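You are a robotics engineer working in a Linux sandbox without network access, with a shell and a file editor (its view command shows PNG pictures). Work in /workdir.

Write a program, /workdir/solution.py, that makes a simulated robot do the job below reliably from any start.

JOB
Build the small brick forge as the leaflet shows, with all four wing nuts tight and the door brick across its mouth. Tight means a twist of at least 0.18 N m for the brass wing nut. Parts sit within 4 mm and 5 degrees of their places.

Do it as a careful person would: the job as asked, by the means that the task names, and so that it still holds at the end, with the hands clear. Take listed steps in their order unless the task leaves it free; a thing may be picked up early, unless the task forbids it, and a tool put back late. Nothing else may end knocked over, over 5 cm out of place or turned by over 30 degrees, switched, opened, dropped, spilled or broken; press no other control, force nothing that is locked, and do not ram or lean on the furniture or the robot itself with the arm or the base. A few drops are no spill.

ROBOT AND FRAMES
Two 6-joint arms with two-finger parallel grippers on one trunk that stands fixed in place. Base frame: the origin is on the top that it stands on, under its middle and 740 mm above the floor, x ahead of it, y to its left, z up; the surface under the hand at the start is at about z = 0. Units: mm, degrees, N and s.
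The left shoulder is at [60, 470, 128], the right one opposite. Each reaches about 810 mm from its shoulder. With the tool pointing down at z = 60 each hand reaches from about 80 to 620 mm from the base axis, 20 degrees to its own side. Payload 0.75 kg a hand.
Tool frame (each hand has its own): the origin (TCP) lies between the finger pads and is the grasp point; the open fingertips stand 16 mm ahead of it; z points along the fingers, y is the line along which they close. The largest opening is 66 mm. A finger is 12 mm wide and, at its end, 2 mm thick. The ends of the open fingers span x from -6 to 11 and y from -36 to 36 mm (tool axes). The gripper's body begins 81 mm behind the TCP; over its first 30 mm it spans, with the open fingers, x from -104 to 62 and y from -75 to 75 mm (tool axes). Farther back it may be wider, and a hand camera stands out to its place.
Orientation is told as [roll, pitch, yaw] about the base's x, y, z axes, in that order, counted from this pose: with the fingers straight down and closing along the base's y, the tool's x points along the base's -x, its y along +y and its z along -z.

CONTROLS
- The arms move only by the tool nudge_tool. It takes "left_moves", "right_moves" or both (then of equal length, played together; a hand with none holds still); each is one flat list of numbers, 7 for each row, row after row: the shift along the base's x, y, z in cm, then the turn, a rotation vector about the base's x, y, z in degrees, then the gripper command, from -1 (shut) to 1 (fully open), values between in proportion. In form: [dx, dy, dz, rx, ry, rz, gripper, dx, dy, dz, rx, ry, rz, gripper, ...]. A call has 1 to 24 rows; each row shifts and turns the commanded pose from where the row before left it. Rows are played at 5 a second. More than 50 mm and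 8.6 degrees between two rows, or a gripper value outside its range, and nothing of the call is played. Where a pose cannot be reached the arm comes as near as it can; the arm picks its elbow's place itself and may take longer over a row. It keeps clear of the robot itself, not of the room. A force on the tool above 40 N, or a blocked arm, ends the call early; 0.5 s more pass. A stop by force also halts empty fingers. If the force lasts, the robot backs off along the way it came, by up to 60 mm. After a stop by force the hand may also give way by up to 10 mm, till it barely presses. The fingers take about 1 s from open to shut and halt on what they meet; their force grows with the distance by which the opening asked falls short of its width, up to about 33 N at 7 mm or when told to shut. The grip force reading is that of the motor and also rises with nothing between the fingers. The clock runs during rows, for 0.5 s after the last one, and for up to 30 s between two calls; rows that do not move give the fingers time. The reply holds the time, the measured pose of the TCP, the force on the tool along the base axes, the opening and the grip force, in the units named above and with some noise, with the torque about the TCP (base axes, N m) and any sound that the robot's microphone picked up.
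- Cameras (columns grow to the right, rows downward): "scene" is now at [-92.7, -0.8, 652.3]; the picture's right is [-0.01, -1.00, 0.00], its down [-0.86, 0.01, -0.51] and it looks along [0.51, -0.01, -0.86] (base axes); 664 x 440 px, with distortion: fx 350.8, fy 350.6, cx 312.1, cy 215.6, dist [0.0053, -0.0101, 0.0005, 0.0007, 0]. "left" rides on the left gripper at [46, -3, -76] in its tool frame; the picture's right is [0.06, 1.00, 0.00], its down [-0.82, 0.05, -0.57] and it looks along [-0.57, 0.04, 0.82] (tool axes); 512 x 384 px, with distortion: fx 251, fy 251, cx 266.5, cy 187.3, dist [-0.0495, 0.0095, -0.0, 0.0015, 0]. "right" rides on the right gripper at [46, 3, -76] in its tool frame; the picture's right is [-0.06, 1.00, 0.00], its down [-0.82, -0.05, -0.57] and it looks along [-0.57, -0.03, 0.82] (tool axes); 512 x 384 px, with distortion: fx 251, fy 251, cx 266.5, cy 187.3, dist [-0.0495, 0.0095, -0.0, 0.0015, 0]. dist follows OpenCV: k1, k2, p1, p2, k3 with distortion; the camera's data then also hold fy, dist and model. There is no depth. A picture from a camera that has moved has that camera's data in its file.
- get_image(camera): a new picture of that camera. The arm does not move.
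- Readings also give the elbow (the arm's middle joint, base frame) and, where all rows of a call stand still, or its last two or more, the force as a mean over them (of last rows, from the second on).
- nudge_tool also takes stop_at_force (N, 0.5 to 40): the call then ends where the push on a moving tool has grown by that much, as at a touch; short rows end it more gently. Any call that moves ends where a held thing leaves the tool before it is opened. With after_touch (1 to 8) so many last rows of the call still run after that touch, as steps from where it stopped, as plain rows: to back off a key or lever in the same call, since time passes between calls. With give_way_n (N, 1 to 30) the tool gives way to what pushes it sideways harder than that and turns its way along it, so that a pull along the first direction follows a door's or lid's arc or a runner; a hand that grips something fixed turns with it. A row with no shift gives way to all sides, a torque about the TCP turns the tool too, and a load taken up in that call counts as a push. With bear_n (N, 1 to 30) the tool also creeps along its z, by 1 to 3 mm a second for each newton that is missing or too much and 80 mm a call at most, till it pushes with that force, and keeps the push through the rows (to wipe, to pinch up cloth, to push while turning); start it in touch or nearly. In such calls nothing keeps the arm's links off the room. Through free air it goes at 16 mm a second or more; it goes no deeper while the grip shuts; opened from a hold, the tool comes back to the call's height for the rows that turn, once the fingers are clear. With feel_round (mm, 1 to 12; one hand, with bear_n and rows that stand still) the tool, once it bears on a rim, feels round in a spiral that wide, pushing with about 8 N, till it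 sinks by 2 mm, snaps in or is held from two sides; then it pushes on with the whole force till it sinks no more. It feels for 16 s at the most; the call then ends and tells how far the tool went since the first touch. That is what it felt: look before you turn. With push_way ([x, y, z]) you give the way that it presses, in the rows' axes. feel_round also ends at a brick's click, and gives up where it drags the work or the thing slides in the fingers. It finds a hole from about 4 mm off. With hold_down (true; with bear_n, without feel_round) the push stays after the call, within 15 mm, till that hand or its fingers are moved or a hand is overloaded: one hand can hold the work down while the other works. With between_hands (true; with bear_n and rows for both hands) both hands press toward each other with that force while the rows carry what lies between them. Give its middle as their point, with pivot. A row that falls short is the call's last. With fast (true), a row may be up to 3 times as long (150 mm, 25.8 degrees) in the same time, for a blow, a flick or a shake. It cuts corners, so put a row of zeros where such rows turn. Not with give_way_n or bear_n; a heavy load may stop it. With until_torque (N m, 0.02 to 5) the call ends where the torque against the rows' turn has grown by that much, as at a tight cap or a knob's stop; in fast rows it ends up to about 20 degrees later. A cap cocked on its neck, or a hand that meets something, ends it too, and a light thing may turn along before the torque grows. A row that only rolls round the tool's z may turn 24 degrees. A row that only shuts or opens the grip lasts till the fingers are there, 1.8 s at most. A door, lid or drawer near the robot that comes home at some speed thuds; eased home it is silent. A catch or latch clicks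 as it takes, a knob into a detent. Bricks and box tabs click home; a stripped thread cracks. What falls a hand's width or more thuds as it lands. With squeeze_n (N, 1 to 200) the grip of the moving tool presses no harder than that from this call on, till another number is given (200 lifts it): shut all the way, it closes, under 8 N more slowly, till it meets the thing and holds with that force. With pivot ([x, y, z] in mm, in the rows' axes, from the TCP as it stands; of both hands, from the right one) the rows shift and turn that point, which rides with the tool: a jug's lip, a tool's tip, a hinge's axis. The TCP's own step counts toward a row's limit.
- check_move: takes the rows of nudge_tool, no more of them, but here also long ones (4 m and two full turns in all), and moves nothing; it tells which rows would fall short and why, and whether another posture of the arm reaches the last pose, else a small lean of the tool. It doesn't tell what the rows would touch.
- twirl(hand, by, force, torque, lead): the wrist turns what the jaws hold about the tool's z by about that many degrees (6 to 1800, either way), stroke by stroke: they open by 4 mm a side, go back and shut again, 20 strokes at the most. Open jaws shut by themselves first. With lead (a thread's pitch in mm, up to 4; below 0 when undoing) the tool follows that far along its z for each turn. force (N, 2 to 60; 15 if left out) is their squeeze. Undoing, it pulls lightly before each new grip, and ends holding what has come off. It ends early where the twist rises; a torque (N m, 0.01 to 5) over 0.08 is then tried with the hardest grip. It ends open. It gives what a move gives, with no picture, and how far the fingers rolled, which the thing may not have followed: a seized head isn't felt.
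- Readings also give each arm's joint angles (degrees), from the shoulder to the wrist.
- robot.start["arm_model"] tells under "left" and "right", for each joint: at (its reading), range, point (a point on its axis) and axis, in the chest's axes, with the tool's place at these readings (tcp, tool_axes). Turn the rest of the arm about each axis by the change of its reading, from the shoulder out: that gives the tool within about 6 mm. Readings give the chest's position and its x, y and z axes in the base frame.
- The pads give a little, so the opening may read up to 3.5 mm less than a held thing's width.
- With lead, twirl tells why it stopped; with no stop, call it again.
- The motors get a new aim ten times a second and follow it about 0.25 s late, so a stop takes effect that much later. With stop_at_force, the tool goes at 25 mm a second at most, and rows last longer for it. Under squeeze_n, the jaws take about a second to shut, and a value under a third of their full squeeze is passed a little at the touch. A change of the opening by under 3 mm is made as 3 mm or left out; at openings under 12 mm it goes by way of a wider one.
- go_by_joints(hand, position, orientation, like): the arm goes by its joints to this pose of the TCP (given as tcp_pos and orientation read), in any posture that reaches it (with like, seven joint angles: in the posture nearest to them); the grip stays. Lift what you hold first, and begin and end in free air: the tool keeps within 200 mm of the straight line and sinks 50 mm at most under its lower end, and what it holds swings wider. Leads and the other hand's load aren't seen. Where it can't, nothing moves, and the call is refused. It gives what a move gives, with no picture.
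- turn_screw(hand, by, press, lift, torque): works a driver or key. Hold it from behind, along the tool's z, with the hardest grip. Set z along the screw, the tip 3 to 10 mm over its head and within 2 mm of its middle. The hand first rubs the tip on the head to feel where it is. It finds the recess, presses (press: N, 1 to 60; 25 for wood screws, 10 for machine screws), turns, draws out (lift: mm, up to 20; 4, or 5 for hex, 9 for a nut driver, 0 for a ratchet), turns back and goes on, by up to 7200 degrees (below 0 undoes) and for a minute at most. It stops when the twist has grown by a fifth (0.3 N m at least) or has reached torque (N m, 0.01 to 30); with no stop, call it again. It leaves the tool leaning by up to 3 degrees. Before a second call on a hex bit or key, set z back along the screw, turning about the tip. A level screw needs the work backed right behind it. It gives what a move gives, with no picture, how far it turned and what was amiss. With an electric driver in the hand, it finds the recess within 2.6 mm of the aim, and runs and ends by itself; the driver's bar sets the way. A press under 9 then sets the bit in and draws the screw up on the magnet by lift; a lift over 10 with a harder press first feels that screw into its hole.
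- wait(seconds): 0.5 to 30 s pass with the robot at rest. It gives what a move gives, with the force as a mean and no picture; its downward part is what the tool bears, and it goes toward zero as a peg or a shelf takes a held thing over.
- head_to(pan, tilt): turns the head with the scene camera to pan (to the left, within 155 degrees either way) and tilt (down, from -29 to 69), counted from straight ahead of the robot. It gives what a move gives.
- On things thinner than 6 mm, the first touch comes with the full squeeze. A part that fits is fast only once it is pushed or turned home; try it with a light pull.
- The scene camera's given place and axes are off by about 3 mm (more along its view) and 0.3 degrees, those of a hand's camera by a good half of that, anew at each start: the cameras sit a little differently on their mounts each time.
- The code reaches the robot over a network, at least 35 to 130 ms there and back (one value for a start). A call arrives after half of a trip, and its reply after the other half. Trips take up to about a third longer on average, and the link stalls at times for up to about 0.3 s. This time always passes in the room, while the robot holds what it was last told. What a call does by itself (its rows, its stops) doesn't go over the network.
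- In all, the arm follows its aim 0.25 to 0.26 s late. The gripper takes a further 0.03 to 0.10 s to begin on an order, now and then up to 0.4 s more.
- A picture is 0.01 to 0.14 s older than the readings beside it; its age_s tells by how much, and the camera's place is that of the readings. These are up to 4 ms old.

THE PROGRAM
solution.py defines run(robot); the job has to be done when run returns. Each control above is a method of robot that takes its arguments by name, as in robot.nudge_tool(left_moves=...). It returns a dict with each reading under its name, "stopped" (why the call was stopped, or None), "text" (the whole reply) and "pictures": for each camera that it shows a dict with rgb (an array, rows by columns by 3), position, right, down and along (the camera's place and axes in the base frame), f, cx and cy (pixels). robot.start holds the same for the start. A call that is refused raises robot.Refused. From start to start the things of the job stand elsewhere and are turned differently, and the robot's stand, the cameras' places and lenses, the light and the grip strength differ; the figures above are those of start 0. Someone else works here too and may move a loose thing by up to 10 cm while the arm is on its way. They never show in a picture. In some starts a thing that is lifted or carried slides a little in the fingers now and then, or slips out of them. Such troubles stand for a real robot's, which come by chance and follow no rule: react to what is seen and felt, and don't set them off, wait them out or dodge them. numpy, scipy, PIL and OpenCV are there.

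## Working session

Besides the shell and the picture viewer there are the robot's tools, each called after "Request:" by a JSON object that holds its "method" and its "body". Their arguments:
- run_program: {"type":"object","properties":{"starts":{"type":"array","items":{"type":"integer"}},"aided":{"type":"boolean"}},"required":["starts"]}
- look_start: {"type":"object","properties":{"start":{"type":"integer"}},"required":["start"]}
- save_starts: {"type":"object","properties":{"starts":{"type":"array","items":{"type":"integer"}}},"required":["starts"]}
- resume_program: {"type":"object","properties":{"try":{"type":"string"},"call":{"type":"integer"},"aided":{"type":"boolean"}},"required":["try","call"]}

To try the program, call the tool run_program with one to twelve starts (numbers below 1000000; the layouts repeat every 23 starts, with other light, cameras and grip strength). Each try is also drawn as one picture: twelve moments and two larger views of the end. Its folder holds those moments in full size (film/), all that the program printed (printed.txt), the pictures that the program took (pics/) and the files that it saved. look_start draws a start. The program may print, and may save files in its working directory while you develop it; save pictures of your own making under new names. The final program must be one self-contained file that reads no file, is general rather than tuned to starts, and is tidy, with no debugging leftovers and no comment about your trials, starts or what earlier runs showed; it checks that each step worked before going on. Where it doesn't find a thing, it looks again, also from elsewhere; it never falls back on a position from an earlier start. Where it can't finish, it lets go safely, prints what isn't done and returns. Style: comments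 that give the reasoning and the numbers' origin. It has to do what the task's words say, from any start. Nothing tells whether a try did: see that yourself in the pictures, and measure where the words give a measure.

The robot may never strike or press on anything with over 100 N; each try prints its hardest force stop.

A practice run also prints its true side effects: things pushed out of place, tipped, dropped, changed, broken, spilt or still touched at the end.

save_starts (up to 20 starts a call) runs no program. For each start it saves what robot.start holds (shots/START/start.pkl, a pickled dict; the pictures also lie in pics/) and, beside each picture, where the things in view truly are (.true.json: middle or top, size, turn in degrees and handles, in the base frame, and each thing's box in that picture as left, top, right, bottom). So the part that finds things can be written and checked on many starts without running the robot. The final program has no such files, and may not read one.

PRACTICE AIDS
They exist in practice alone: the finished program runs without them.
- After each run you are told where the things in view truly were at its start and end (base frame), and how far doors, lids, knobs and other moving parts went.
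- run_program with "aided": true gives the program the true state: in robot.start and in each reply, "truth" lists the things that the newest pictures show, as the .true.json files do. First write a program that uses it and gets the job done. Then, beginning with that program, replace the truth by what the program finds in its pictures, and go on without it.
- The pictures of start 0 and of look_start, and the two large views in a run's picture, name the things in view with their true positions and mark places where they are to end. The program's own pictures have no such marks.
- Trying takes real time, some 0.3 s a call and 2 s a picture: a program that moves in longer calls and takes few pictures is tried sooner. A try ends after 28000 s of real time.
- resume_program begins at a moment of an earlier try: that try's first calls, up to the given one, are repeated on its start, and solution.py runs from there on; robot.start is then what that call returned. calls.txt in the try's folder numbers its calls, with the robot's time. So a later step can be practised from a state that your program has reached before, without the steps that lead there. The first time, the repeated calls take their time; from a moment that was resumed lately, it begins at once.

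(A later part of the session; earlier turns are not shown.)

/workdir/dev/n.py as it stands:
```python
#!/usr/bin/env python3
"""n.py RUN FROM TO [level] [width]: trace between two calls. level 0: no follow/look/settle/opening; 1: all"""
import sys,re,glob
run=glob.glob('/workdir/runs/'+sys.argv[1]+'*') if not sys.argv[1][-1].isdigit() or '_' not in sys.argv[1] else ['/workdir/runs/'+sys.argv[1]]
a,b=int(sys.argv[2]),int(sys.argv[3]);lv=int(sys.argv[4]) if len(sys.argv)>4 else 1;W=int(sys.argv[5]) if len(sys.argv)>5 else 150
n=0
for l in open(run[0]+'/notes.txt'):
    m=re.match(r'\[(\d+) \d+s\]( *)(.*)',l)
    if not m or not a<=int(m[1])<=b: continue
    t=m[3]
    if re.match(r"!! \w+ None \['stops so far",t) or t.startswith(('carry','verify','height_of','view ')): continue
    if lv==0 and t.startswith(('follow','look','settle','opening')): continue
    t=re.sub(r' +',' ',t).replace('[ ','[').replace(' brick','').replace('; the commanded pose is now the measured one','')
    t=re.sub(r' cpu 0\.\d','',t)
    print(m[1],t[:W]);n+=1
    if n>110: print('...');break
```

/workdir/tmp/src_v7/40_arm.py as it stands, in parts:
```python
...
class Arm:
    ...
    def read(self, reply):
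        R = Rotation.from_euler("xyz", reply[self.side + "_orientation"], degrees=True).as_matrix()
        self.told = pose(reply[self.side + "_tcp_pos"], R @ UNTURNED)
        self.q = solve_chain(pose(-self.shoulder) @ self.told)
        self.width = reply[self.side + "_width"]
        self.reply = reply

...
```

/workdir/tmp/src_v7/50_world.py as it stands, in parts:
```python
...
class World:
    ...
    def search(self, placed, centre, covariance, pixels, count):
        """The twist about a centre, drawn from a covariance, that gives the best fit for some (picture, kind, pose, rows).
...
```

```bash
cd /workdir; cat >> dev/fk.py <<'P'
print()
np.set_printoptions(suppress=True,linewidth=200)
for r in [r for r in rows if r[2]==0 and r[3]>6][:40]: print(r[0],r[1],np.round(r[3:11],1),r[12:14])
P
python3 dev/fk.py runs/036_start* | tail -41 | cut -c1-200;  python3 dev/n.py 036_start178 436 470 9 200 | grep -v "look scene" | cut -c1-220
```

```text
036_start161 388 [ 7.5  0.9  0.3  5.1 -1.7 -1.1  2.8 93.2] (0.1, 66.0)
036_start161 506 [  6.8   1.4   0.6   8.    2.4  -1.6   7.2 194.6] (0.4, 81.0)
036_start161 625 [  7.5   0.   -0.4   7.9  -1.9   1.    7.6 167.6] (0.4, 76.0)
036_start161 740 [  7.2  -0.2   1.1   9.9   3.1  -0.7   7.3 226.5] (0.6, 92.0)
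036_start168 374 [ 6.9  0.9  0.   0.3 -1.7 -2.  -0.7 93.6] (0.5, 59.0)
036_start168 500 [  7.6  -0.6   0.5  -4.6  -0.6   0.   -3.8 139.7] (3.2, 44.0)
036_start168 506 [  7.4   1.8   0.1  -4.2   0.8  -0.4  -2.9 217.6] (3.3, 44.0)
036_start168 512 [  7.1   0.7   0.7  -3.8   0.7  -0.3  -2.8 215.6] (3.3, 44.0)
036_start168 630 [  7.3  -0.1  -0.5   7.1  -2.1  -0.8   5.3 103.6] (0.2, 79.0)
036_start168 772 [  7.    0.3   0.9   3.5   1.6  -1.    2.4 221.3] (0.3, 63.0)
036_start170 435 [  7.7   0.7  -0.7  -4.4   0.9  -0.7  -1.6 141.5] (3.3, 44.0)
036_start170 554 [  7.2   1.2   0.1  10.5   1.6  -1.8   7.8 225.5] (0.6, 76.0)
036_start170 676 [  7.1   1.1   0.7   3.5   2.1  -0.8   2.9 191.8] (0.1, 62.0)
036_start170 795 [  7.6   0.    0.    8.5   1.3  -1.2   7.1 230.6] (0.4, 93.0)
036_start175 428 [ 7.7  1.1 -0.1 -3.7 -1.8 -1.7 -3.9 99.4] (0.7, 49.0)
036_start175 434 [  6.6   1.2  -0.3  -1.9  -1.7  -1.4  -2.2 216.3] (0.7, 49.0)
036_start175 583 [  7.1   0.4   0.8  -2.5   1.6  -0.3  -1.8 191.8] (9.5, 46.0)
036_start175 807 [  7.6   0.5  -0.5   3.2  -1.6  -0.4   2.4 116.5] (0.3, 75.0)
036_start175 934 [  7.7   0.6   0.3  -3.7   1.9  -2.   -3.3 103.4] (0.7, 44.0)
036_start175 940 [  7.5  -0.3  -0.1  -3.9   1.8  -2.2  -0.5 216.6] (0.5, 44.0)
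036_start177 450 [  7.    1.1   0.3   0.8   1.5  -1.6   1.8 227.4] (0.4, 55.0)
036_start177 602 [  6.9   1.1   0.3   7.6   1.4  -1.4   6.3 221.5] (0.4, 85.0)
036_start177 724 [  6.8   1.5   0.5   8.4   1.8  -0.8   6.9 230.4] (0.4, 77.0)
036_start177 869 [  7.1   0.5   0.6   9.1   1.6  -0.9   6.5 226.4] (0.5, 102.0)
036_start178 465 [  7.6  -0.6  -1.8  -4.7   2.1  -0.3  -4.  152.8] (9.2, 43.0)
036_start178 471 [  6.8   0.2  -2.   -4.2   0.4  -1.   -2.7 216.7] (9.3, 43.0)
036_start178 602 [  6.8   0.7   0.8   7.2   2.4  -0.6   5.2 192.4] (0.3, 76.0)
036_start178 748 [  7.4  -0.1  -0.2  -2.4  -1.9  -0.3  -1.9 139.5] (0.7, 59.0)
036_start178 867 [  7.3  -0.2   1.2   9.5   3.1  -0.6   7.6 224.5] (0.5, 86.0)
036_start179 557 [  7.7  -0.1   0.8  -4.5   0.9  -1.2  -1.7 176.6] (0.7, 48.0)
036_start179 674 [  7.3   1.7   0.6   5.4   2.5  -2.    5.1 232.7] (0.4, 80.0)
036_start179 772 [  7.1   0.9   0.6   7.3   3.2  -1.2   6.2 227.5] (0.4, 72.0)
036_start179 884 [  7.3   1.3   1.2   8.9   2.5  -2.1   7.1 221.2] (0.5, 99.0)
036_start180 444 [  6.8   2.    0.   -4.4   2.4  -0.2  -3.6 230.9] (0.5, 48.0)
036_start180 450 [  6.2   1.2   1.   -4.1   2.   -1.   -3.6 211.6] (0.8, 48.0)
036_start180 570 [  6.8   0.9   0.5   6.9   1.8  -1.7   6.7 225.4] (0.3, 81.0)
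036_start180 709 [  6.8   0.7   0.7   1.6   2.3  -1.    1.7 221.5] (0.2, 71.0)
036_start180 825 [  7.2   1.    1.1   8.8   2.5  -1.3   6.8 229.6] (0.6, 98.0)
036_start181 507 [  7.1   1.5   0.5  -3.5   0.8  -0.5  -1.4 140.6] (3.3, 44.0)
036_start181 632 [  7.    2.5  -0.3   3.9   1.8  -1.5   2.1 225.9] (0.3, 75.0)
436 opening (24.5,) 31.7 32.7
437 follow 3 14 lag [0.6 -0.1 2.6] at [503.4 -130.9 43.4] q3 69 F [-0.9, 0.7, -5.7] w 31.7
438 look right corr [0. 0. -0.2] 0.1 base:0.50 wall b:1.00 wing n*:0.96(0.6,1.4)
438 place Goal(<[263.7 -288.3 3.2] y31 t20> False) Stop(right <[259.1 -280.6 21.1] y121 t126> o42 d0)
438 TROUBLE no clear path for the right arm
438 recover
440 route [0.0,Stop(right <[504. -130.6 45.9] y110 t142> o0 d0),Goal(<[390.6 -2.7 139.1] y-135 t0> True),Stop(right <[400.5 -12.5 154.1] y-47 t108> o42 d0)]
440 place Goal(<[390.6 -2.7 139.1] y-135 t0> True) Stop(right <[400.5 -12.5 154.1] y-47 t108> o42 d0)
442 follow 5 30 lag [-0.6 -0.1 2.1] at [401.1 -12.4 173. ] q3 47 F [5.0, 2.5, 2.5] w 31.7
443 look right corr [-0.6 -0.1 0.1] 0.1 burner:0.50 strap:0.10 strap:0.48 roof b:0.90 roof b:0.35 base:0.62 wing n*:0.96(0.4,0.7)
443 FORGE MOVED [1.7 0.1] [0.62, 0.9, 0.9, 0.62, 0.56]
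443 start_thread right . 8.924828739101713
444 follow 1 12 lag [0. -0.8 -0.3] at [398.9 -10.9 166.5] q3 48 F [16.9, 10.5, -1.8] w 31.7
445 look right corr [0. 0. -0.1] 0.0 burner:0.38 strap:0.73 strap:0.41 roof b:0.76 roof b:0.85 base:0.77 wing n*:0.93(0.1,0.5)
453 settle [0.3 -1. -0.1 0.9 -0.4 -0.4] -> [-0.89 -0.44 -1.58 0.52 0.88 -0.72] 8 calls
454 follow 1 6 contact lag [0.5 0.4 -1.2] at [399.8 -11.5 160.6] q3 47 F [-8.7, -7.9, 2.9] w 31.7
455 follow 6 20 contact lag [-1.5 2.4 -1.8] at [390.5 -18.5 161.5] q3 102 F [13.2, 2.5, 0.1] w 31.7
456 follow 1 6 contact lag [-0.3 0.4 6.6] at [390.4 -19.2 161.9] q3 103 F [9.5, 6.8, -7.8] w 31.7
458 follow 3 14 lag [0.7 -0.3 3.1] at [392.4 -20.2 185.8] q3 101 F [1.0, 1.2, -6.1] w 41.8
458 screw_down wing nut@[389.3 -1.8 147. ]/-176
460 follow 1 42 lag [0.7 -0.1 -5.2] at [229.3 -539.9 275.2] q3 112 F [5.1, -0.9, 4.0] w 41.8
461 follow 1 42 lag [1.9 0.6 1.3] at [386.3 -0.9 192.5] q3 36 F [-6.0, 8.0, -2.7] w 42.0
462 look left corr [-0.1 0.5 -0.2] 0.0 roof b:0.13 strap:0.19 door b:0.93 base:0.12(1.2,0.5) burner:0.85 wing n:0.90(0.5,2.3)
462 height 7.57 wing nut@[390.4 -3.8 146.7]/-175 [([299.0, -49.0, 74.0], -103.0), ([383.0, -8.0, 154.0], -174.0)]
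462 run_down left wing nut@[390.4 -3.8 146.7]/-175 [[-0.54 0.83 0.1 ]
465 roll -63 -> 89.8 tips [50.4 57.2 141.9] [53.1 58.7 142.6] lean 9.2 q3 43 tw 0.07 w 17.0 16.8
467 follow 1 14 lag [0.2 -0.5 0.7] at [389.1 -1.7 192.4] q3 33 F [-10.6, 14.7, -6.6] w 42.0
468 look left corr [-0.7 -0.3 0.2] 0.0 base:0.21 strap:0.11 roof b:0.12 roof b:0.17 strap:0.30 wall b:0.33 wall b:0.23 wall b:0.00 wall b:0.00 wing n:0.95(0.5,0.9)
468 height 6.79 wing nut@[391. -3.9 145.9]/71 [([299.0, -49.0, 74.0], -103.0), ([383.0, -8.0, 154.0], 71.0)]
468 run_down left wing nut@[391. -3.9 145.9]/71 [[-0.54 0.83 0.1 ]
```

```bash
cd /workdir; cat dev/slips.py | head -30; python3 dev/slips.py runs/03[0256]_start* 2>&1 | cut -c1-220 | tail -50
```

```text
#!/usr/bin/env python3
"""where slips happened: the step's last pick/place lines and where the part was next seen"""
import sys,re,glob,pickle,numpy as np
for run in sorted(sys.argv[1:]):
    try: L=open(run+'/notes.txt').read().split('\n')
    except: continue
    pick=place=None
    for i,l in enumerate(L):
        if re.search(r'\] +pick ',l): pick=l;place=None
        if re.search(r'\] +place ',l): place=l
        if 'TROUBLE' in l and ('left the tool' in l or 'left the fingers' in l):
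            c=int(l[1:].split()[0]);pc=int(pick[1:].split()[0])
            nxt=[x for x in L[i:i+12] if 'inspect' in x or 'seek' in x][:1]
            f=lambda s:re.sub(r' +',' ',s.split(']',1)[1])
            row=re.search(r'row (\d+)',l)
            print(run[5:],c,'+%d'%(c-pc),'row',row and row[1],f(pick).split('Stop')[0][5:48],'|',f(place).split('Stop')[0][11:50] if place else '-','|',f(nxt[0])[8:50] if nxt else '')
032_start115 211 +13 row 6  short brick@[528.2 225.2 16. ]/-132  | (<[277.9 -32.6 86. ] y92 t0> True)  |  short brick@[518.3 206.4 16. ]/-139
032_start115 1036 +13 row 7  door brick@[121.5 -37.8 37.9]/93  | - |  door brick@[120.7 -38.9 0. ]/92
032_start124 104 +12 row 7  wall brick@[143.7 -11.5 16. ]/91  | (<[ 336.1 -146.9 54.1] y0 t0> True)  |  wall brick@[177.5 -19.8 16. ]/78
032_start124 177 +16 row 7  short brick@[ 503.4 -121. 16. ]/-166  | (<[394.1 -87.8 54. ] y90 t0> True)  |  short brick@[ 484.2 -112.5 16. ]/176
032_start124 268 +10 row 4  wall brick@[609.1 192.1 16. ]/7  | (<[191.7 79.1 16. ] y174 t0> False)  |  wall brick@[603.5 190.7 16. ]/3
032_start124 285 +10 row 8  wall brick@[603.2 190.3 16. ]/9  | (<[156.6 80.4 16. ] y-2 t0> False)  |  wall brick@[156.9 78.8 16. ]/-1
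032_start124 322 +7 row 5  short brick@[ 78.7 -139.9 16. ]/-23  | - |  short brick@[ 79.7 -138.3 16. ]/-23
032_start125 160 +7 row 5  wall brick@[236.4 451.4 16. ]/68  | - |  wall brick@[236.3 451.1 16. ]/68
032_start125 271 +11 row 6  roof brick@[ 247.8 -205.1 16. ]/87  | (<[399. 7.9 118. ] y90 t0> True)  |  roof brick@[ 246.1 -204.8 16. ]/87
Traceback (most recent call last):
  File "/workdir/dev/slips.py", line 12, in <module>
    c=int(l[1:].split()[0]);pc=int(pick[1:].split()[0])
                                   ~~~~^^^^
TypeError: 'NoneType' object is not subscriptable
```

```bash
cd /workdir; cat > dev/slips.py <<'P'
#!/usr/bin/env python3
"""where slips happened: the step's last grasp/place lines and where the part was next seen"""
import sys,re,glob,pickle,numpy as np
n=0
for run in sorted(sys.argv[1:]):
    try: L=open(run+'/notes.txt').read().split('\n')
    except: continue
    pick=place=None;n+=1
    for i,l in enumerate(L):
        if re.search(r'\] +(pick|grasp) ',l): pick=l;place=None
        if re.search(r'\] +place ',l): place=l
        if 'TROUBLE' in l and ('left the tool' in l or 'left the fingers' in l):
            c=int(l[1:].split()[0]);pc=int(pick[1:].split()[0])
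            nxt=[x for x in L[i:i+12] if 'inspect' in x or 'seek' in x][:1]
            pos=lambda s:np.array(re.search(r'[@<]\[([^\]]*)\]',s)[1].split(),float)
            row=re.search(r'row (\d+)',l)
            a=pos(pick);b=pos(place) if place else None
            try: at=pos(nxt[0])
            except: at=None
            print(run[5:],c,'row',row and row[1],re.search(r'(pick|grasp) (\w+)',pick)[2],'final' if place and 'True)' in place else 'relay' if place else 'lift','from pick',None if at is None else round(np.linalg.norm((at-a)[:2])),'to goal',None if at is None or b is None else round(np.linalg.norm((at-b)[:2])))
print(n,'runs')
P
python3 dev/slips.py runs/02[0-9]_start* runs/03[01256]_start* 2>&1 | cut -c1-220 | tail -70
```

```text
026_start1 591 row 2 wing final from pick None to goal None
028_start0 226 row 7 short final from pick 43 to goal 320
028_start6 172 row 5 wall lift from pick 1 to goal None
028_start6 193 row 5 wall lift from pick 2 to goal None
032_start115 211 row 6 short final from pick 21 to goal 339
032_start115 1036 row 7 door lift from pick 1 to goal None
032_start124 104 row 7 wall final from pick 35 to goal 203
032_start124 177 row 7 short final from pick 21 to goal 93
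032_start124 268 row 4 wall relay from pick 6 to goal 427
032_start124 285 row 8 wall relay from pick 460 to goal 2
032_start124 322 row 5 short lift from pick 2 to goal None
032_start125 160 row 5 wall lift from pick 0 to goal None
032_start125 271 row 6 roof final from pick 2 to goal 262
035_start141 321 row 5 strap lift from pick 1 to goal None
035_start142 654 row 5 wing lift from pick 1 to goal None
035_start144 959 row 5 door final from pick 2 to goal 318
035_start157 1000 row 13 door final from pick 417 to goal 61
036_start161 151 row 4 wall relay from pick 330 to goal 1
036_start170 269 row 5 roof lift from pick 1 to goal None
036_start177 209 row 12 wall final from pick 224 to goal 171
036_start179 285 row 12 short final from pick 115 to goal 147
036_start181 209 row 7 wall relay from pick 64 to goal 341
036_start181 994 row 15 door final from pick 2 to goal 471
63 runs
```

```bash
cd /workdir; python3 dev/n.py 036_start182 930 960 9 250 | cut -c1-250; echo; python3 dev/n.py 036_start177 558 572 9 250 | cut -c1-300;  echo; python3 dev/n.py 036_start179 27 45 9 250 | cut -c1-250
```

```text
930 opening (47,) 46.9 0.0
931 follow 4 14 lag [0. 1.4 0.2] at [335.4 -86.5 238.8] q3 52 F [2.0, -1.3, -4.3] w 46.9
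931 check_place left burner@[332.7 -90.6 107.9]/-159 <[-0.1 -0.3 108. ] y-165 t0>
932 look left corr [-0. 0.1 -0.3] 0.1 wing n:0.90 burner:0.49 strap:1.00 roof b:1.00 strap:0.32 base:1.00 burner:0.56(1.7,0.2)
933 CHECKPOINT step 16 call 933
933 step 16
934 look scene base:0.94 roof b:0.85 burner:0.92 strap:1.00 wall b:0.50 wall b:0.79 burner:0.83 wall b:0.68 door b:0.75 wall b:0.73 roof b:0.69
934 route [5.447450823181509,Stop(left <[654. 185.5 74.4] y-45 t145> o39 d0),Goal(<[233.4 120.6 0. ] y-55 t0> False),Stop(left <[234.3 125.7 74.4] y-100 t145> o26 d0)] cpu 6.8
934 grasp door@[657.8 182.1 -0. ]/1 Stop(left <[654. 185.5 74.4] y-45 t145> o39 d0)
935 follow 6 42 lag [2.4 0.7 -7.6] at [651.6 184.8 132. ] q3 47 F [14.1, -6.0, 2.2] w 38.9
936 look left corr [0. -0.2 -0.1] 0.0 door b:0.93
937 follow 3 14 lag [0.2 0.7 2.4] at [653.5 184.5 93.9] q3 51 F [1.1, -0.5, 3.0] w 38.9
938 look left corr [-0. 0. 0.2] 0.0 door b:0.93
939 follow 1 14 lag [0.6 -0.1 2. ] at [653.2 185.2 102.4] q3 48 F [1.0, -0.5, -4.8] w 38.9
939 settle [0.6 -0.1 2. -0.5 -0.7 0. ] -> [0.63 -0.07 1.97 -0.52 -0.7 0.04] 0 calls
940 follow 3 10 contact lag [0.7 0.5 -3.4] at [653.2 184.6 79.8] q3 54 F [6.0, -2.9, 2.3] w 38.9
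942 settle [0.5 0.5 -5.5 0.1 0.6 -0.1] -> [0.7 -0.91 -0.89 0.07 0.79 -0.38] 2 calls
943 opening (0,) 18.9 33.5
944 follow 3 14 lag [0.9 -0.7 2.5] at [653.2 185.9 104.2] q3 51 F [4.0, -1.9, -9.2] w 18.9
945 look left corr [0. -0. -0.] 0.0 door b*:0.89(2.5,0.9)
945 place Goal(<[233.4 120.6 0. ] y-55 t0> False) Stop(left <[234.3 125.7 74.4] y-100 t145> o26 d0)
946 !! nudge_tool stopped in row 9 (left hand): the force on the tool passed its limit at 40 N (the readings are from after the stop) ['stops so far: 1, the hardest at 40 N', 'stopped in row 9 (left hand): the force on the tool passed its limit at 40
946 TROUBLE the left arm was stopped: stopped in row 9 (left hand): the force on the tool passed its limit at 40 N (the readings are from after the stop)
946 recover
948 route [3.70418257442343,Stop(left <[644.4 189.9 153.4] y-43 t147> o0 d0),Goal(<[216.9 106.7 0. ] y109 t0> False),Stop(left <[215. 102.1 76.8] y64 t144> o26 d0)] cpu 5.0
948 place Goal(<[216.9 106.7 0. ] y109 t0> False) Stop(left <[215. 102.1 76.8] y64 t144> o26 d0)
949 !! nudge_tool stopped in row 5 (left hand): the force on the tool passed its limit at 40 N (the readings are from after the stop) ['stops so far: 2, the hardest at 40 N', 'stopped in row 5 (left hand): the force on the tool passed its limit at 40
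949 TROUBLE the left arm was stopped: stopped in row 5 (left hand): the force on the tool passed its limit at 40 N (the readings are from after the stop)
949 recover
951 route [3.680660036388513,Stop(left <[628.9 197.2 134.1] y-43 t151> o0 d0),Goal(<[195.6 94.8 0. ] y98 t0> False),Stop(left <[192.8 90.6 76.8] y54 t144> o26 d0)] cpu 4.8
951 place Goal(<[195.6 94.8 0. ] y98 t0> False) Stop(left <[192.8 90.6 76.8] y54 t144> o26 d0)
954 follow 32 30 lag [-1. 2. 0.2] at [193.8 88.6 102.6] q3 79 F [0.2, 0.8, -0.5] w 18.8
955 look left corr [-0. -0.2 -0. ] 0.0 base:0.79 door b*:0.89
956 follow 3 9 lag [-0.5 0.7 1.5] at [193.5 90.1 77.1] q3 82 F [0.9, -2.3, -0.3] w 18.8
957 follow 1 9.0 contact lag [-0. 0.1 -1.4] at [193.5 90.2 77. ] q3 82 F [-2.1, 3.9, -0.2] w 18.8
958 opening (25.8,) 25.9 0.0
959 follow 4 14 lag [-1.5 -0.3 -3.6] at [195.1 90.5 125.5] q3 78 F [0.5, -2.3, -4.3] w 25.9
960 look scene burner:0.95 roof b:0.94 base:0.89 strap:1.00 burner:0.91 roof b:0.76 wall b:0.68 wall b:0.80 strap:0.94
960 route [0.8,Stop(right <[192.5 94.4 75.5] y8 t160> o39 d0),Goal(<[238.2 -100.4 37.8] y96 t0> True),Stop(right <[235.2 -100.7 113.3] y6 t160> o26 d0)] cpu 1.4
960 grasp door@[195.6 94.8 0. ]/98 Stop(right <[192.5 94.4 75.5] y8 t160> o39 d0)

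558 follow 1 42 lag [-1.8 -1.4 -1.3] at [114.3 -287.6 67.5] q3 144 F [2.0, 5.5, -0.2] w 52.8
559 look right corr [-0.8 -0.3 -0.4] 0.1 base:0.61 burner:0.83 wing n:0.93(1.3,0.3)
560 follow 3 14 lag [0.9 1.4 0.4] at [112.8 -290.7 37.9] q3 148 F [-0.9, 1.2, 4.0] w 52.8
561 look right corr [0.1 0.1 -0.2] 0.0 wing n:0.96
562 follow 1 14 lag [0.6 0.4 0.8] at [113.3 -289.8 25.5] q3 149 F [-0.7, 1.4, 4.8] w 52.8
562 settle [0.6 0.4 0.8 0.2 -0.1 0.1] -> [0.6 0.42 0.84 0.16 -0.09 0.11] 0 calls
563 follow 1 10 contact lag [-0.1 0.3 1. ] at [114.7 -287.2 20.7] q3 150 F [-0.5, 1.3, 4.6] w 52.8
563 settle [-0.1 0.3 0.2 0.1 0. 0.1] -> [-0.09 0.32 0.16 0.08 0.05 0.13] 0 calls
564 follow 1 6 contact lag [-0.6 -1.8 -2.6] at [114.5 -288.1 18.4] q3 150 F [-2.0, -9.6, 23.4] w 53.6
565 !! nudge_tool stopped in row 1 (right hand): the force on the tool passed its limit at 40 N (the readings are from after the stop) ['stops so far: 1, the hardest at 40 N', 'stopped in row 1 (right hand): the force on the tool passed its limit at 40 N
565 opening (24.5,) 32.0 18.8
566 follow 3 14 lag [-0.2 1. -0.4] at [112.5 -290.4 48.7] q3 147 F [-0.2, 1.2, -5.6] w 32.0
567 look right corr [0.1 -0.2 0.1] 0.0 base:0.92 wing n*:0.95(1.4,1.5)
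567 place Goal(<[79.3 -286.2 9.3] y-111 t112> False) Stop(right <[68.9 -282.2 17.3] y-21 t180> o42 d0)
569 follow 1 30 lag [3.3 -0.2 1.4] at [66.1 -282.2 36.9] q3 148 F [0.1, 1.7, 3.4] w 32.0
570 follow 2 9 lag [-1. 0.1 0.2] at [70.4 -282.4 20.1] q3 149 F [-0.7, 0.6, 4.4] w 32.0
571 follow 1 9.0 contact lag [-0.1 -0.7 -1.6] at [70.3 -283.3 18.9] q3 149 F [-0.4, -6.2, 8.9] w 32.0
572 opening (42,) 39.2 0.1

27 look right corr [-0.3 0. -1. ] 0.1 base:0.88 door b:0.91 burner:0.80 roof b:1.00
27 found [('wing nut@[215.6 -257. 8.3]/100', 0.98)]
28 look scene base:0.97 roof b:0.99 wall b:0.99 wall b:0.99 wall b:1.00 wall b:0.85 door b:0.92 strap:1.00 short :0.88 strap:0.96 short :0.98 roof b:1.00
28 inspect wing nut@[481.8 -282.4 0. ]/0
29 follow 5 42 lag [-4.3 0.2 0.6] at [471.2 -302.2 75.1] q3 103 F [1.1, -0.3, 4.0] w 66.0
30 look right corr [0.4 -0.4 0.3] 0.2 door b:0.89 roof b:0.82 base:0.67
30 found [('wing nut@[487.5 -277.3 8.3]/-56', 0.86)]
31 look scene base:0.98 roof b:0.99 burner:0.99 wall b:0.99 wall b:0.99 wall b:1.00 strap:1.00 strap:0.98 wall b:0.83 door b:0.92 short :0.88 short :0.98 roof b:1.00
31 route [4.872795912655769,Stop(left <[439. 94.7 24. ] y1 t180> o56 d0),Goal(<[341.3 35.3 16. ] y-7 t0> False),Stop(left <[327.4 36.9 24. ] y173 t180> o45 d0)] cpu 4.3
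31 grasp wall@[425. 94.4 16. ]/-179 Stop(left <[439. 94.7 24. ] y1 t180> o56 d0)
32 follow 1 42 lag [3.4 -4.6 2.5] at [226.6 -535.4 267.5] q3 114 F [4.2, -1.0, 2.8] w 66.0
34 follow 1 42 lag [-2. 1. 1.2] at [441. 93.8 72.9] q3 58 F [-3.6, 2.5, 1.2] w 56.0
35 look left corr [0.1 0.6 -0.4] 0.2 wall b:0.92 wall b:0.79 base:0.68 roof b:0.70 wall b:1.00(0.5,0.1)
36 follow 2 14 lag [-0.3 -0.8 -2.7] at [438.9 95.2 56.7] q3 61 F [3.7, -2.5, 6.3] w 56.0
36 settle [-0.3 -0.8 -2.7 0.3 0.3 -0.5] -> [-0.34 -0.76 -2.71 0.32 0.31 -0.48] 0 calls
37 follow 3 10 contact lag [-7.3 6.3 -27.8] at [445.8 88.1 53.8] q3 62 F [4.6, -3.9, 23.6] w 56.0
37 TROUBLE the fingers met something over the wall
37 recover
39 follow 1 14 lag [-0.9 -2.1 0.4] at [446.6 90.2 61.3] q3 61 F [0.9, -1.1, -4.3] w 56.0
41 look scene base:0.99 roof b:0.99 burner:1.00 wall b:0.99 wall b:0.99 roof b:0.99 wall b:1.00 strap:1.00 strap:1.00 door b:0.97 short :0.86 wall b:0.81 short :0.89
41 route [4.768992798081989,Stop(left <[410.6 93.9 24. ] y-179 t180> o56 d0),Goal(<[363.9 45.6 16. ] y6 t0> False),Stop(left <[377.8 47.2 24. ] y6 t180> o45 d0)] cpu 5.7
41 grasp wall@[424.6 94.2 16. ]/-179 Stop(left <[410.6 93.9 24. ] y-179 t180> o56 d0)
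43 follow 1 42 lag [3. -1.7 -2.8] at [407.6 95.6 76.8] q3 66 F [6.3, -7.5, -2.2] w 56.0
44 look left corr [-0. -0.2 -0.2] 0.1 base:0.78 wall b:1.00
45 follow 2 14 lag [-0.4 3.1 -2. ] at [411. 91. 56.] q3 67 F [1.0, -1.1, 2.9] w 56.0
```

```bash
cd /workdir; grep -h "limit at" runs/036_start182/notes.txt | grep '!!' | sed 's/.*measured one.\]//' ; grep -n "found" runs/036_start179/notes.txt | head -24 | cut -c1-330; for s in runs/035_start* runs/036_start*; do echo $s $(grep "found" $s/notes.txt | grep -m1 "'burner@" | sed -E "s/^(\[[0-9]+) .*('burner@[^)]*\)).*/\1 \2/"); done
```

```text
 [([-9.2, 4.5, -5.3], 41.4), ([0.9, 0.4, 0.2], 111.5)]
 [([-13.6, 5.9, -5.7], 47.4), ([-0.5, -1.0, 0.4], 111.5)]
7:[8 13s]   found [('base@[ 328.9 -111.5   -0. ]/4', 0.92), ('leaflet@[557.2 -94.7   0. ]/2', 0.79)] cpu 0.9
8:[8 13s]   found [('wall brick@[176.1  49.4  16. ]/-174', 0.99), ('strap@[ 277.3 -497.2   14.5]/11', 0.99), ('wall brick@[267.7 195.3  16. ]/8', 0.98), ('burner brick@[ 333.2 -329.9   28. ]/-73', 0.98), ('wall brick@[335.8 343.9  16. ]/-106', 0.98), ('strap@[ 288.  -552.5   14.5]/-169', 0.97), ('roof brick@[ 107.8 -132.    16. 
40:[27 68s]     found [('wing nut@[ 215.6 -257.     8.3]/100', 0.98)] cpu 0.6
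46:[30 72s]     found [('wing nut@[ 487.5 -277.3    8.3]/-56', 0.86)] cpu 0.7
351:[291 528s]     found [('short brick@[251.9  21.8  16. ]/-178', 0.92)] cpu 0.5
562:[465 784s]     found [('wing nut@[ 489.5 -294.2    8.3]/10', 0.94)] cpu 0.6
592:[486 827s]     found [('wing nut@[ 415.8 -330.     8.3]/-170', 0.95)] cpu 0.8
622:[505 857s]     found [('wing nut@[ 436.9 -344.9    8.3]/11', 0.91)] cpu 0.7
653:[528 911s]     found [('wing nut@[250.4  72.5  -0. ]/-81', 0.92)] cpu 0.6
738:[627 1093s]     found [('wing nut@[ 152.  -270.5    8.3]/-103', 0.92)] cpu 0.6
768:[649 1134s]     found [('wing nut@[ 183.6 -275.8   -0. ]/67', 0.93)] cpu 0.5
859:[744 1306s]     found [('wing nut@[ 556. -385.    0.]/-142', 0.96)] cpu 0.5
941:[837 1484s]     found [('wing nut@[ 297.6 -648.4    8.3]/-33', 0.91)] cpu 0.7
971:[857 1520s]     found [('wing nut@[ 446.5 -413.9   -0. ]/-11', 0.97)] cpu 0.7
runs/035_start139 [8 'burner@[424.6 123. 0. ]/-29', 0.91)
runs/035_start140 [8 'burner@[439.6 406.5 0. ]/-58', 0.89)
runs/035_start141 [8 'burner@[280.1 231.1 0. ]/-64', 0.89)
runs/035_start142 [8 'burner@[560.5 291.3 0. ]/-174', 0.96)
runs/035_start143 [8 'burner@[374.8 290.7 0. ]/-148', 0.92)
runs/035_start144 [8 'burner@[417.6 281.2 0. ]/-7', 0.86)
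runs/035_start146 [8 'burner@[623.9 463.3 0. ]/-28', 0.97)
runs/035_start149 [8 'burner@[406.8 185.7 0. ]/5', 0.95)
runs/035_start151 [8 'burner@[454.1 285. 0. ]/-179', 0.76)
runs/035_start153 [8 'burner@[635.9 284.5 -0. ]/175', 0.96)
runs/035_start157 [8 'burner@[405. 137.4 0. ]/-68', 0.94)
runs/035_start160 [8 'burner@[486.9 151. 0. ]/98', 0.95)
runs/036_start161 [8 'burner@[206.9 323. -0. ]/142', 0.92)
runs/036_start168 [12 'burner@[469.9 157.7 0. ]/-39', 0.76)
runs/036_start170 [8 'burner@[146.9 359.8 0. ]/-126', 0.9)
runs/036_start171 [9 'burner@[464.7 492.3 0. ]/120', 0.86)
runs/036_start173 [8 'burner@[364.2 374.5 0. ]/57', 0.94)
runs/036_start175 [8 'burner@[513.5 498.5 0. ]/-158', 0.91)
runs/036_start177 [8 'burner@[350.2 310.6 -0. ]/-159', 0.92)
runs/036_start178 [8 'burner@[456.9 247.5 0. ]/119', 0.89)
runs/036_start179
runs/036_start180 [8 'burner@[400.8 142.1 0. ]/-64', 0.93)
runs/036_start181 [8 'burner@[488.1 212. 0. ]/99', 0.97)
runs/036_start182 [8 'burner@[637.5 255.6 0. ]/-28', 0.93)
```

```bash
cd /workdir; sed -n 1,48p runs/036_start179/notes.txt | cut -c1-180 | grep -v follow; ls runs/036_start179/pics | head -30; ls runs/036_start179/ov | head -20
```

```text
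[0 0s] survey
[4 10s]   look scene   cpu 0.1
[6 12s]   look scene   cpu 0.1
[8 13s]   look scene   cpu 0.1
[8 13s]   found [('base@[ 328.9 -111.5   -0. ]/4', 0.92), ('leaflet@[557.2 -94.7   0. ]/2', 0.79)] cpu 0.9
[8 13s]   found [('wall brick@[176.1  49.4  16. ]/-174', 0.99), ('strap@[ 277.3 -497.2   14.5]/11', 0.99), ('wall brick@[267.7 195.3  16. ]/8', 0.98), ('burner brick@[ 333.2 -329.9
[8 13s] calibrate
[8 13s]   view left [280. 330.   0.] 215
[10 38s]     look left corr [-1.5 -1.6  1.5] 2.7 base:0.88(0.8,0.0) wall b:1.00(0.8,0.1) wall b:0.94 wall b:1.00 short :0.84 door b:0.96 burner:0.93 roof b:0.94 cpu 0.8
[10 38s]   view left [420. 200.   0.] 215
[12 41s]     look left corr [ 0.9  0.2 -1.4] 0.1 base:0.87 wall b:0.96 wall b:1.00 door b:0.63 short :0.99(2.0,0.7) roof b:0.95 wall b:0.79 burner:1.00 cpu 0.1
[12 41s]   view left [260. 110.   0.] 215
[14 44s]     look left corr [-0.6 -0.9 -1.5] 0.1 base:0.91 wall b:0.97 wall b:1.00 burner:0.93 wall b:0.91 roof b:1.00 strap:0.92 roof b:0.96 strap:0.93 cpu 0.1
[14 44s]   view right [ 280. -330.    0.] 215
[17 50s]     look right corr [-1.3 -3.5  3.7] 4.1 base:0.91 burner:1.00(0.6,0.1) roof b:0.98 strap:0.91 strap:1.00(0.6,0.0) cpu 0.7
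[17 50s]   view right [ 420. -200.    0.] 215
[19 54s]     look right corr [-3.7  2.2  1.9] 0.4 base:0.93 door b:0.95 burner:1.00 roof b:0.76 wall b:0.84 cpu 0.2
[19 54s]   view right [ 260. -110.    0.] 215
[21 57s]     look right corr [-0.1 -0.9  0.8] 0.3 base:0.94 wall b:0.99 burner:0.98 wall b:0.92 door b:0.82 roof b:0.98 short :1.00 cpu 0.1
[21 57s] look_for [ 479.56 -111.85   -0.05] [burner]
[21 57s]   view right [ 479.56 -111.85   -0.05] 170
[23 61s]     look right corr [ 0.5 -0.2  0.3] 0.0 door b:0.95 base:1.00 roof b:0.72 wall b:0.28 cpu 0.1
[24 64s] CHECKPOINT step 0 call 24
[24 64s] step 0
[25 64s]   look scene  base:0.98 roof b:0.98 burner:0.99 wall b:0.99 wall b:0.99 wall b:1.00 wall b:0.83 door b:0.92 roof b:1.00 short :0.88 strap:1.00 short :0.98 cpu 0.1
[25 64s]   inspect wing nut@[ 221.8 -255.7    0. ]/0
[25 64s]     view right [ 221.83 -255.69    0.  ] 60
[27 68s]       look right corr [-0.3  0.  -1. ] 0.1 base:0.88 door b:0.91 burner:0.80 roof b:1.00 cpu 0.1
[27 68s]     found [('wing nut@[ 215.6 -257.     8.3]/100', 0.98)] cpu 0.6
[28 68s]   look scene  base:0.97 roof b:0.99 wall b:0.99 wall b:0.99 wall b:1.00 wall b:0.85 door b:0.92 strap:1.00 short :0.88 strap:0.96 short :0.98 roof b:1.00 cpu 0.1
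[28 68s]   inspect wing nut@[ 481.8 -282.4    0. ]/0
[28 68s]     view right [ 481.75 -282.36    0.  ] 60
[30 72s]       look right corr [ 0.4 -0.4  0.3] 0.2 door b:0.89 roof b:0.82 base:0.67 cpu 0.1
[30 72s]     found [('wing nut@[ 487.5 -277.3    8.3]/-56', 0.86)] cpu 0.7
[31 72s]   look scene  base:0.98 roof b:0.99 burner:0.99 wall b:0.99 wall b:0.99 wall b:1.00 strap:1.00 strap:0.98 wall b:0.83 door b:0.92 short :0.88 short :0.98 roof b:1.00 cpu 0
[31 72s]   route [4.872795912655769,Stop(left <[439.   94.7  24. ] y1 t180> o56 d0),Goal(<[341.3  35.3  16. ] y-7 t0> False),Stop(left <[327.4  36.9  24. ] y173 t180> o45 d0)] cpu 
000_left.json
000_left.png
000_right.json
000_right.png
000_scene.json
000_scene.png
005_scene.json
005_scene.png
007_scene.json
007_scene.png
009_scene.json
009_scene.png
012_left.json
012_left.png
014_left.json
014_left.png
017_left.json
017_left.png
021_right.json
021_right.png
023_right.json
023_right.png
026_right.json
026_right.png
028_right.json
028_right.png
031_scene.json
031_scene.png
033_right.json
033_right.png
0004.jpg
0006.jpg
0008.jpg
0008d.jpg
0010.jpg
0012.jpg
0014.jpg
0017.jpg
0019.jpg
0021.jpg
0023.jpg
0025.jpg
0027.jpg
0027d.jpg
0028.jpg
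0030.jpg
0030d.jpg
0031.jpg
0035.jpg
0041.jpg
```

```bash
cd /workdir; python3 - <<'P'
import cv2,numpy as np
d='runs/036_start179/pics/'
ims=[cv2.imread(d+f) for f in ('009_scene.png','005_scene.png','014_left.png','017_left.png','023_right.png','028_right.png')]
ims[0]=ims[0][40:280,170:490];ims[1]=ims[1][40:280,300:620]
ims=[cv2.resize(i,(640,480),interpolation=cv2.INTER_CUBIC) for i in ims]
cv2.imwrite('tmp/a.png',np.vstack([np.hstack(ims[:3]),np.hstack(ims[3:])]))
P
cat src/30_picture.py | sed -n 1,130p | grep -n "def sort_colours" -A42; cat dev/t_holder.py | head -40
```

```text
68:    def sort_colours(self, table_pixels):
69-        """Evidence (0 to 1) for each colour, judged against the table, which takes out the camera's cast."""
70-        logs = np.log(cv2.GaussianBlur(self.rgb.astype(np.float32), (0, 0), 0.8) + 8)
71-        red, green, blue = logs.transpose(2, 0, 1)
72-        tints = np.dstack([red - blue, green - (red + blue) / 2, green])
73-        table = np.stack([self.pick(tints[..., i], table_pixels) for i in range(3)], 1)
74-        if len(table) > 20:
75-            tints -= np.median(table[table[:, 0] >= np.percentile(table[:, 0], 75) - 0.15], 0)
76-        else:
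77-            tints -= [0.46, 0.07, 4.65]  # the table under ordinary light
78-        warm, yellow, light = tints.transpose(2, 0, 1)
79-        # Against the table, bricks and steel are 0.2 to 0.4 less warm, the red bricks 0.2 warmer
80-        # and 0.03 less yellow, brass 0.1 to 0.3 yellower; the table itself scatters by 0.04 and 0.01.
81-        grey = np.clip((-warm - 0.08) / 0.1, 0, 1)
82-        brass = np.clip((yellow - 0.045) / 0.05, 0, 1)
83-        reddish = np.clip((warm - 3 * yellow - 0.1) / 0.12, 0, 1) * (1 - brass) * (warm > 0)
84-        glint = np.clip((light - 0.4) / 0.2, 0, 1) * (cv2.dilate(brass, np.ones((7, 7))) > 0.9)
85-        self.colours = {"grey": grey, "red": reddish, "brass": np.maximum(brass, glint),
86-                        "dark": grey * np.clip((0.5 - light) / 0.4, 0, 1),
87-                        "wood": np.clip((yellow - 0.005) / 0.02, 0, 1) * (1 - brass) * np.clip((light + 0.3) / 0.3, 0, 1)}
88-
89-    def find_edges(self, pixels, normals, reach):
90-        """For each point the offset along its normal to the likeliest edge, and that edge's strength."""
91-        steps = np.arange(-math.ceil(reach) - 1.5, math.ceil(reach) + 2, 0.5)
92-        line = pixels[:, None] + steps[None, :, None] * normals[:, None]
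93-        sideways = normals[:, None, ::-1] * [1, -1]
94-        profile = sum(self.sample(self.tones, line + s * sideways) for s in (-1, 0, 1)) / 3
95-        slope = norm(profile[:, 2:] - profile[:, :-2], axis=2)
96-        left, middle, right = slope[:, :-2], slope[:, 1:-1], slope[:, 2:]
97-        steps = steps[2:-2]
98-        peak = (middle >= left) & (middle > right)
99-        merit = peak * np.minimum(middle, 1.0) * np.exp(-0.5 * (steps / (0.7 * reach)) ** 2)
100-        rows, best = np.arange(len(pixels)), merit.argmax(1)
101-        a, b, c = left[rows, best], middle[rows, best], right[rows, best]
102-        fine = np.clip(0.25 * (c - a) / np.maximum(2 * b - a - c, 1e-6), -0.25, 0.25)
103-        return steps[best] + fine, b * peak[rows, best]
104-
105-    def edge_maps(self, blur):
106-        """Eight maps, one for each direction, of how near a pixel is to an edge across that direction."""
107-        if "sharp" not in self.maps:
108-            gx, gy = (cv2.Sobel(self.tones, cv2.CV_32F, *d) / 8 for d in ((1, 0), (0, 1)))
109-            xx, yy, xy = (gx * gx).sum(2), (gy * gy).sum(2), (gx * gy).sum(2)
110-            strength = np.clip((np.sqrt(xx + yy) - 0.12) / 0.45, 0, 1)
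from replay import *
for run in sys.argv[1:]:
    run=os.path.basename(run);r=Replay(start(0));r.queue=pictures(run)[:3];job=Job(r);w=job.world
    for a in w.arms:
        s=1 if a.side=='left' else -1;a.q=a.reach(grip_at((230,s*540,270),180+25*s,0,0))
    job.park=lambda a:0;ps=[];look=w.look
    w.look=lambda c:(ps.append(look(c)),ps[-1])[1]
    job.survey();h=[t for t in w.things if t.kind is HOLDER][0];was=h.local is not None and (h.T[:2,3].round(),round(h.merit,2));w.lose(h);out=[]
    for p in ps:
        w.recall(p);free=(w.covered(p)|p.robot)==0
        c=sorted(w.candidates(p,HOLDER,HOLDER.rests[0],'wood',HOLDER.core,free,np.array((300,0)),800),key=lambda o:-o[0])
        out.append([(round(float(m),2),*T[:2,3].round().astype(int).tolist()) for m,_,T in c[:3]])
    print(run,was,out,flush=True)
```

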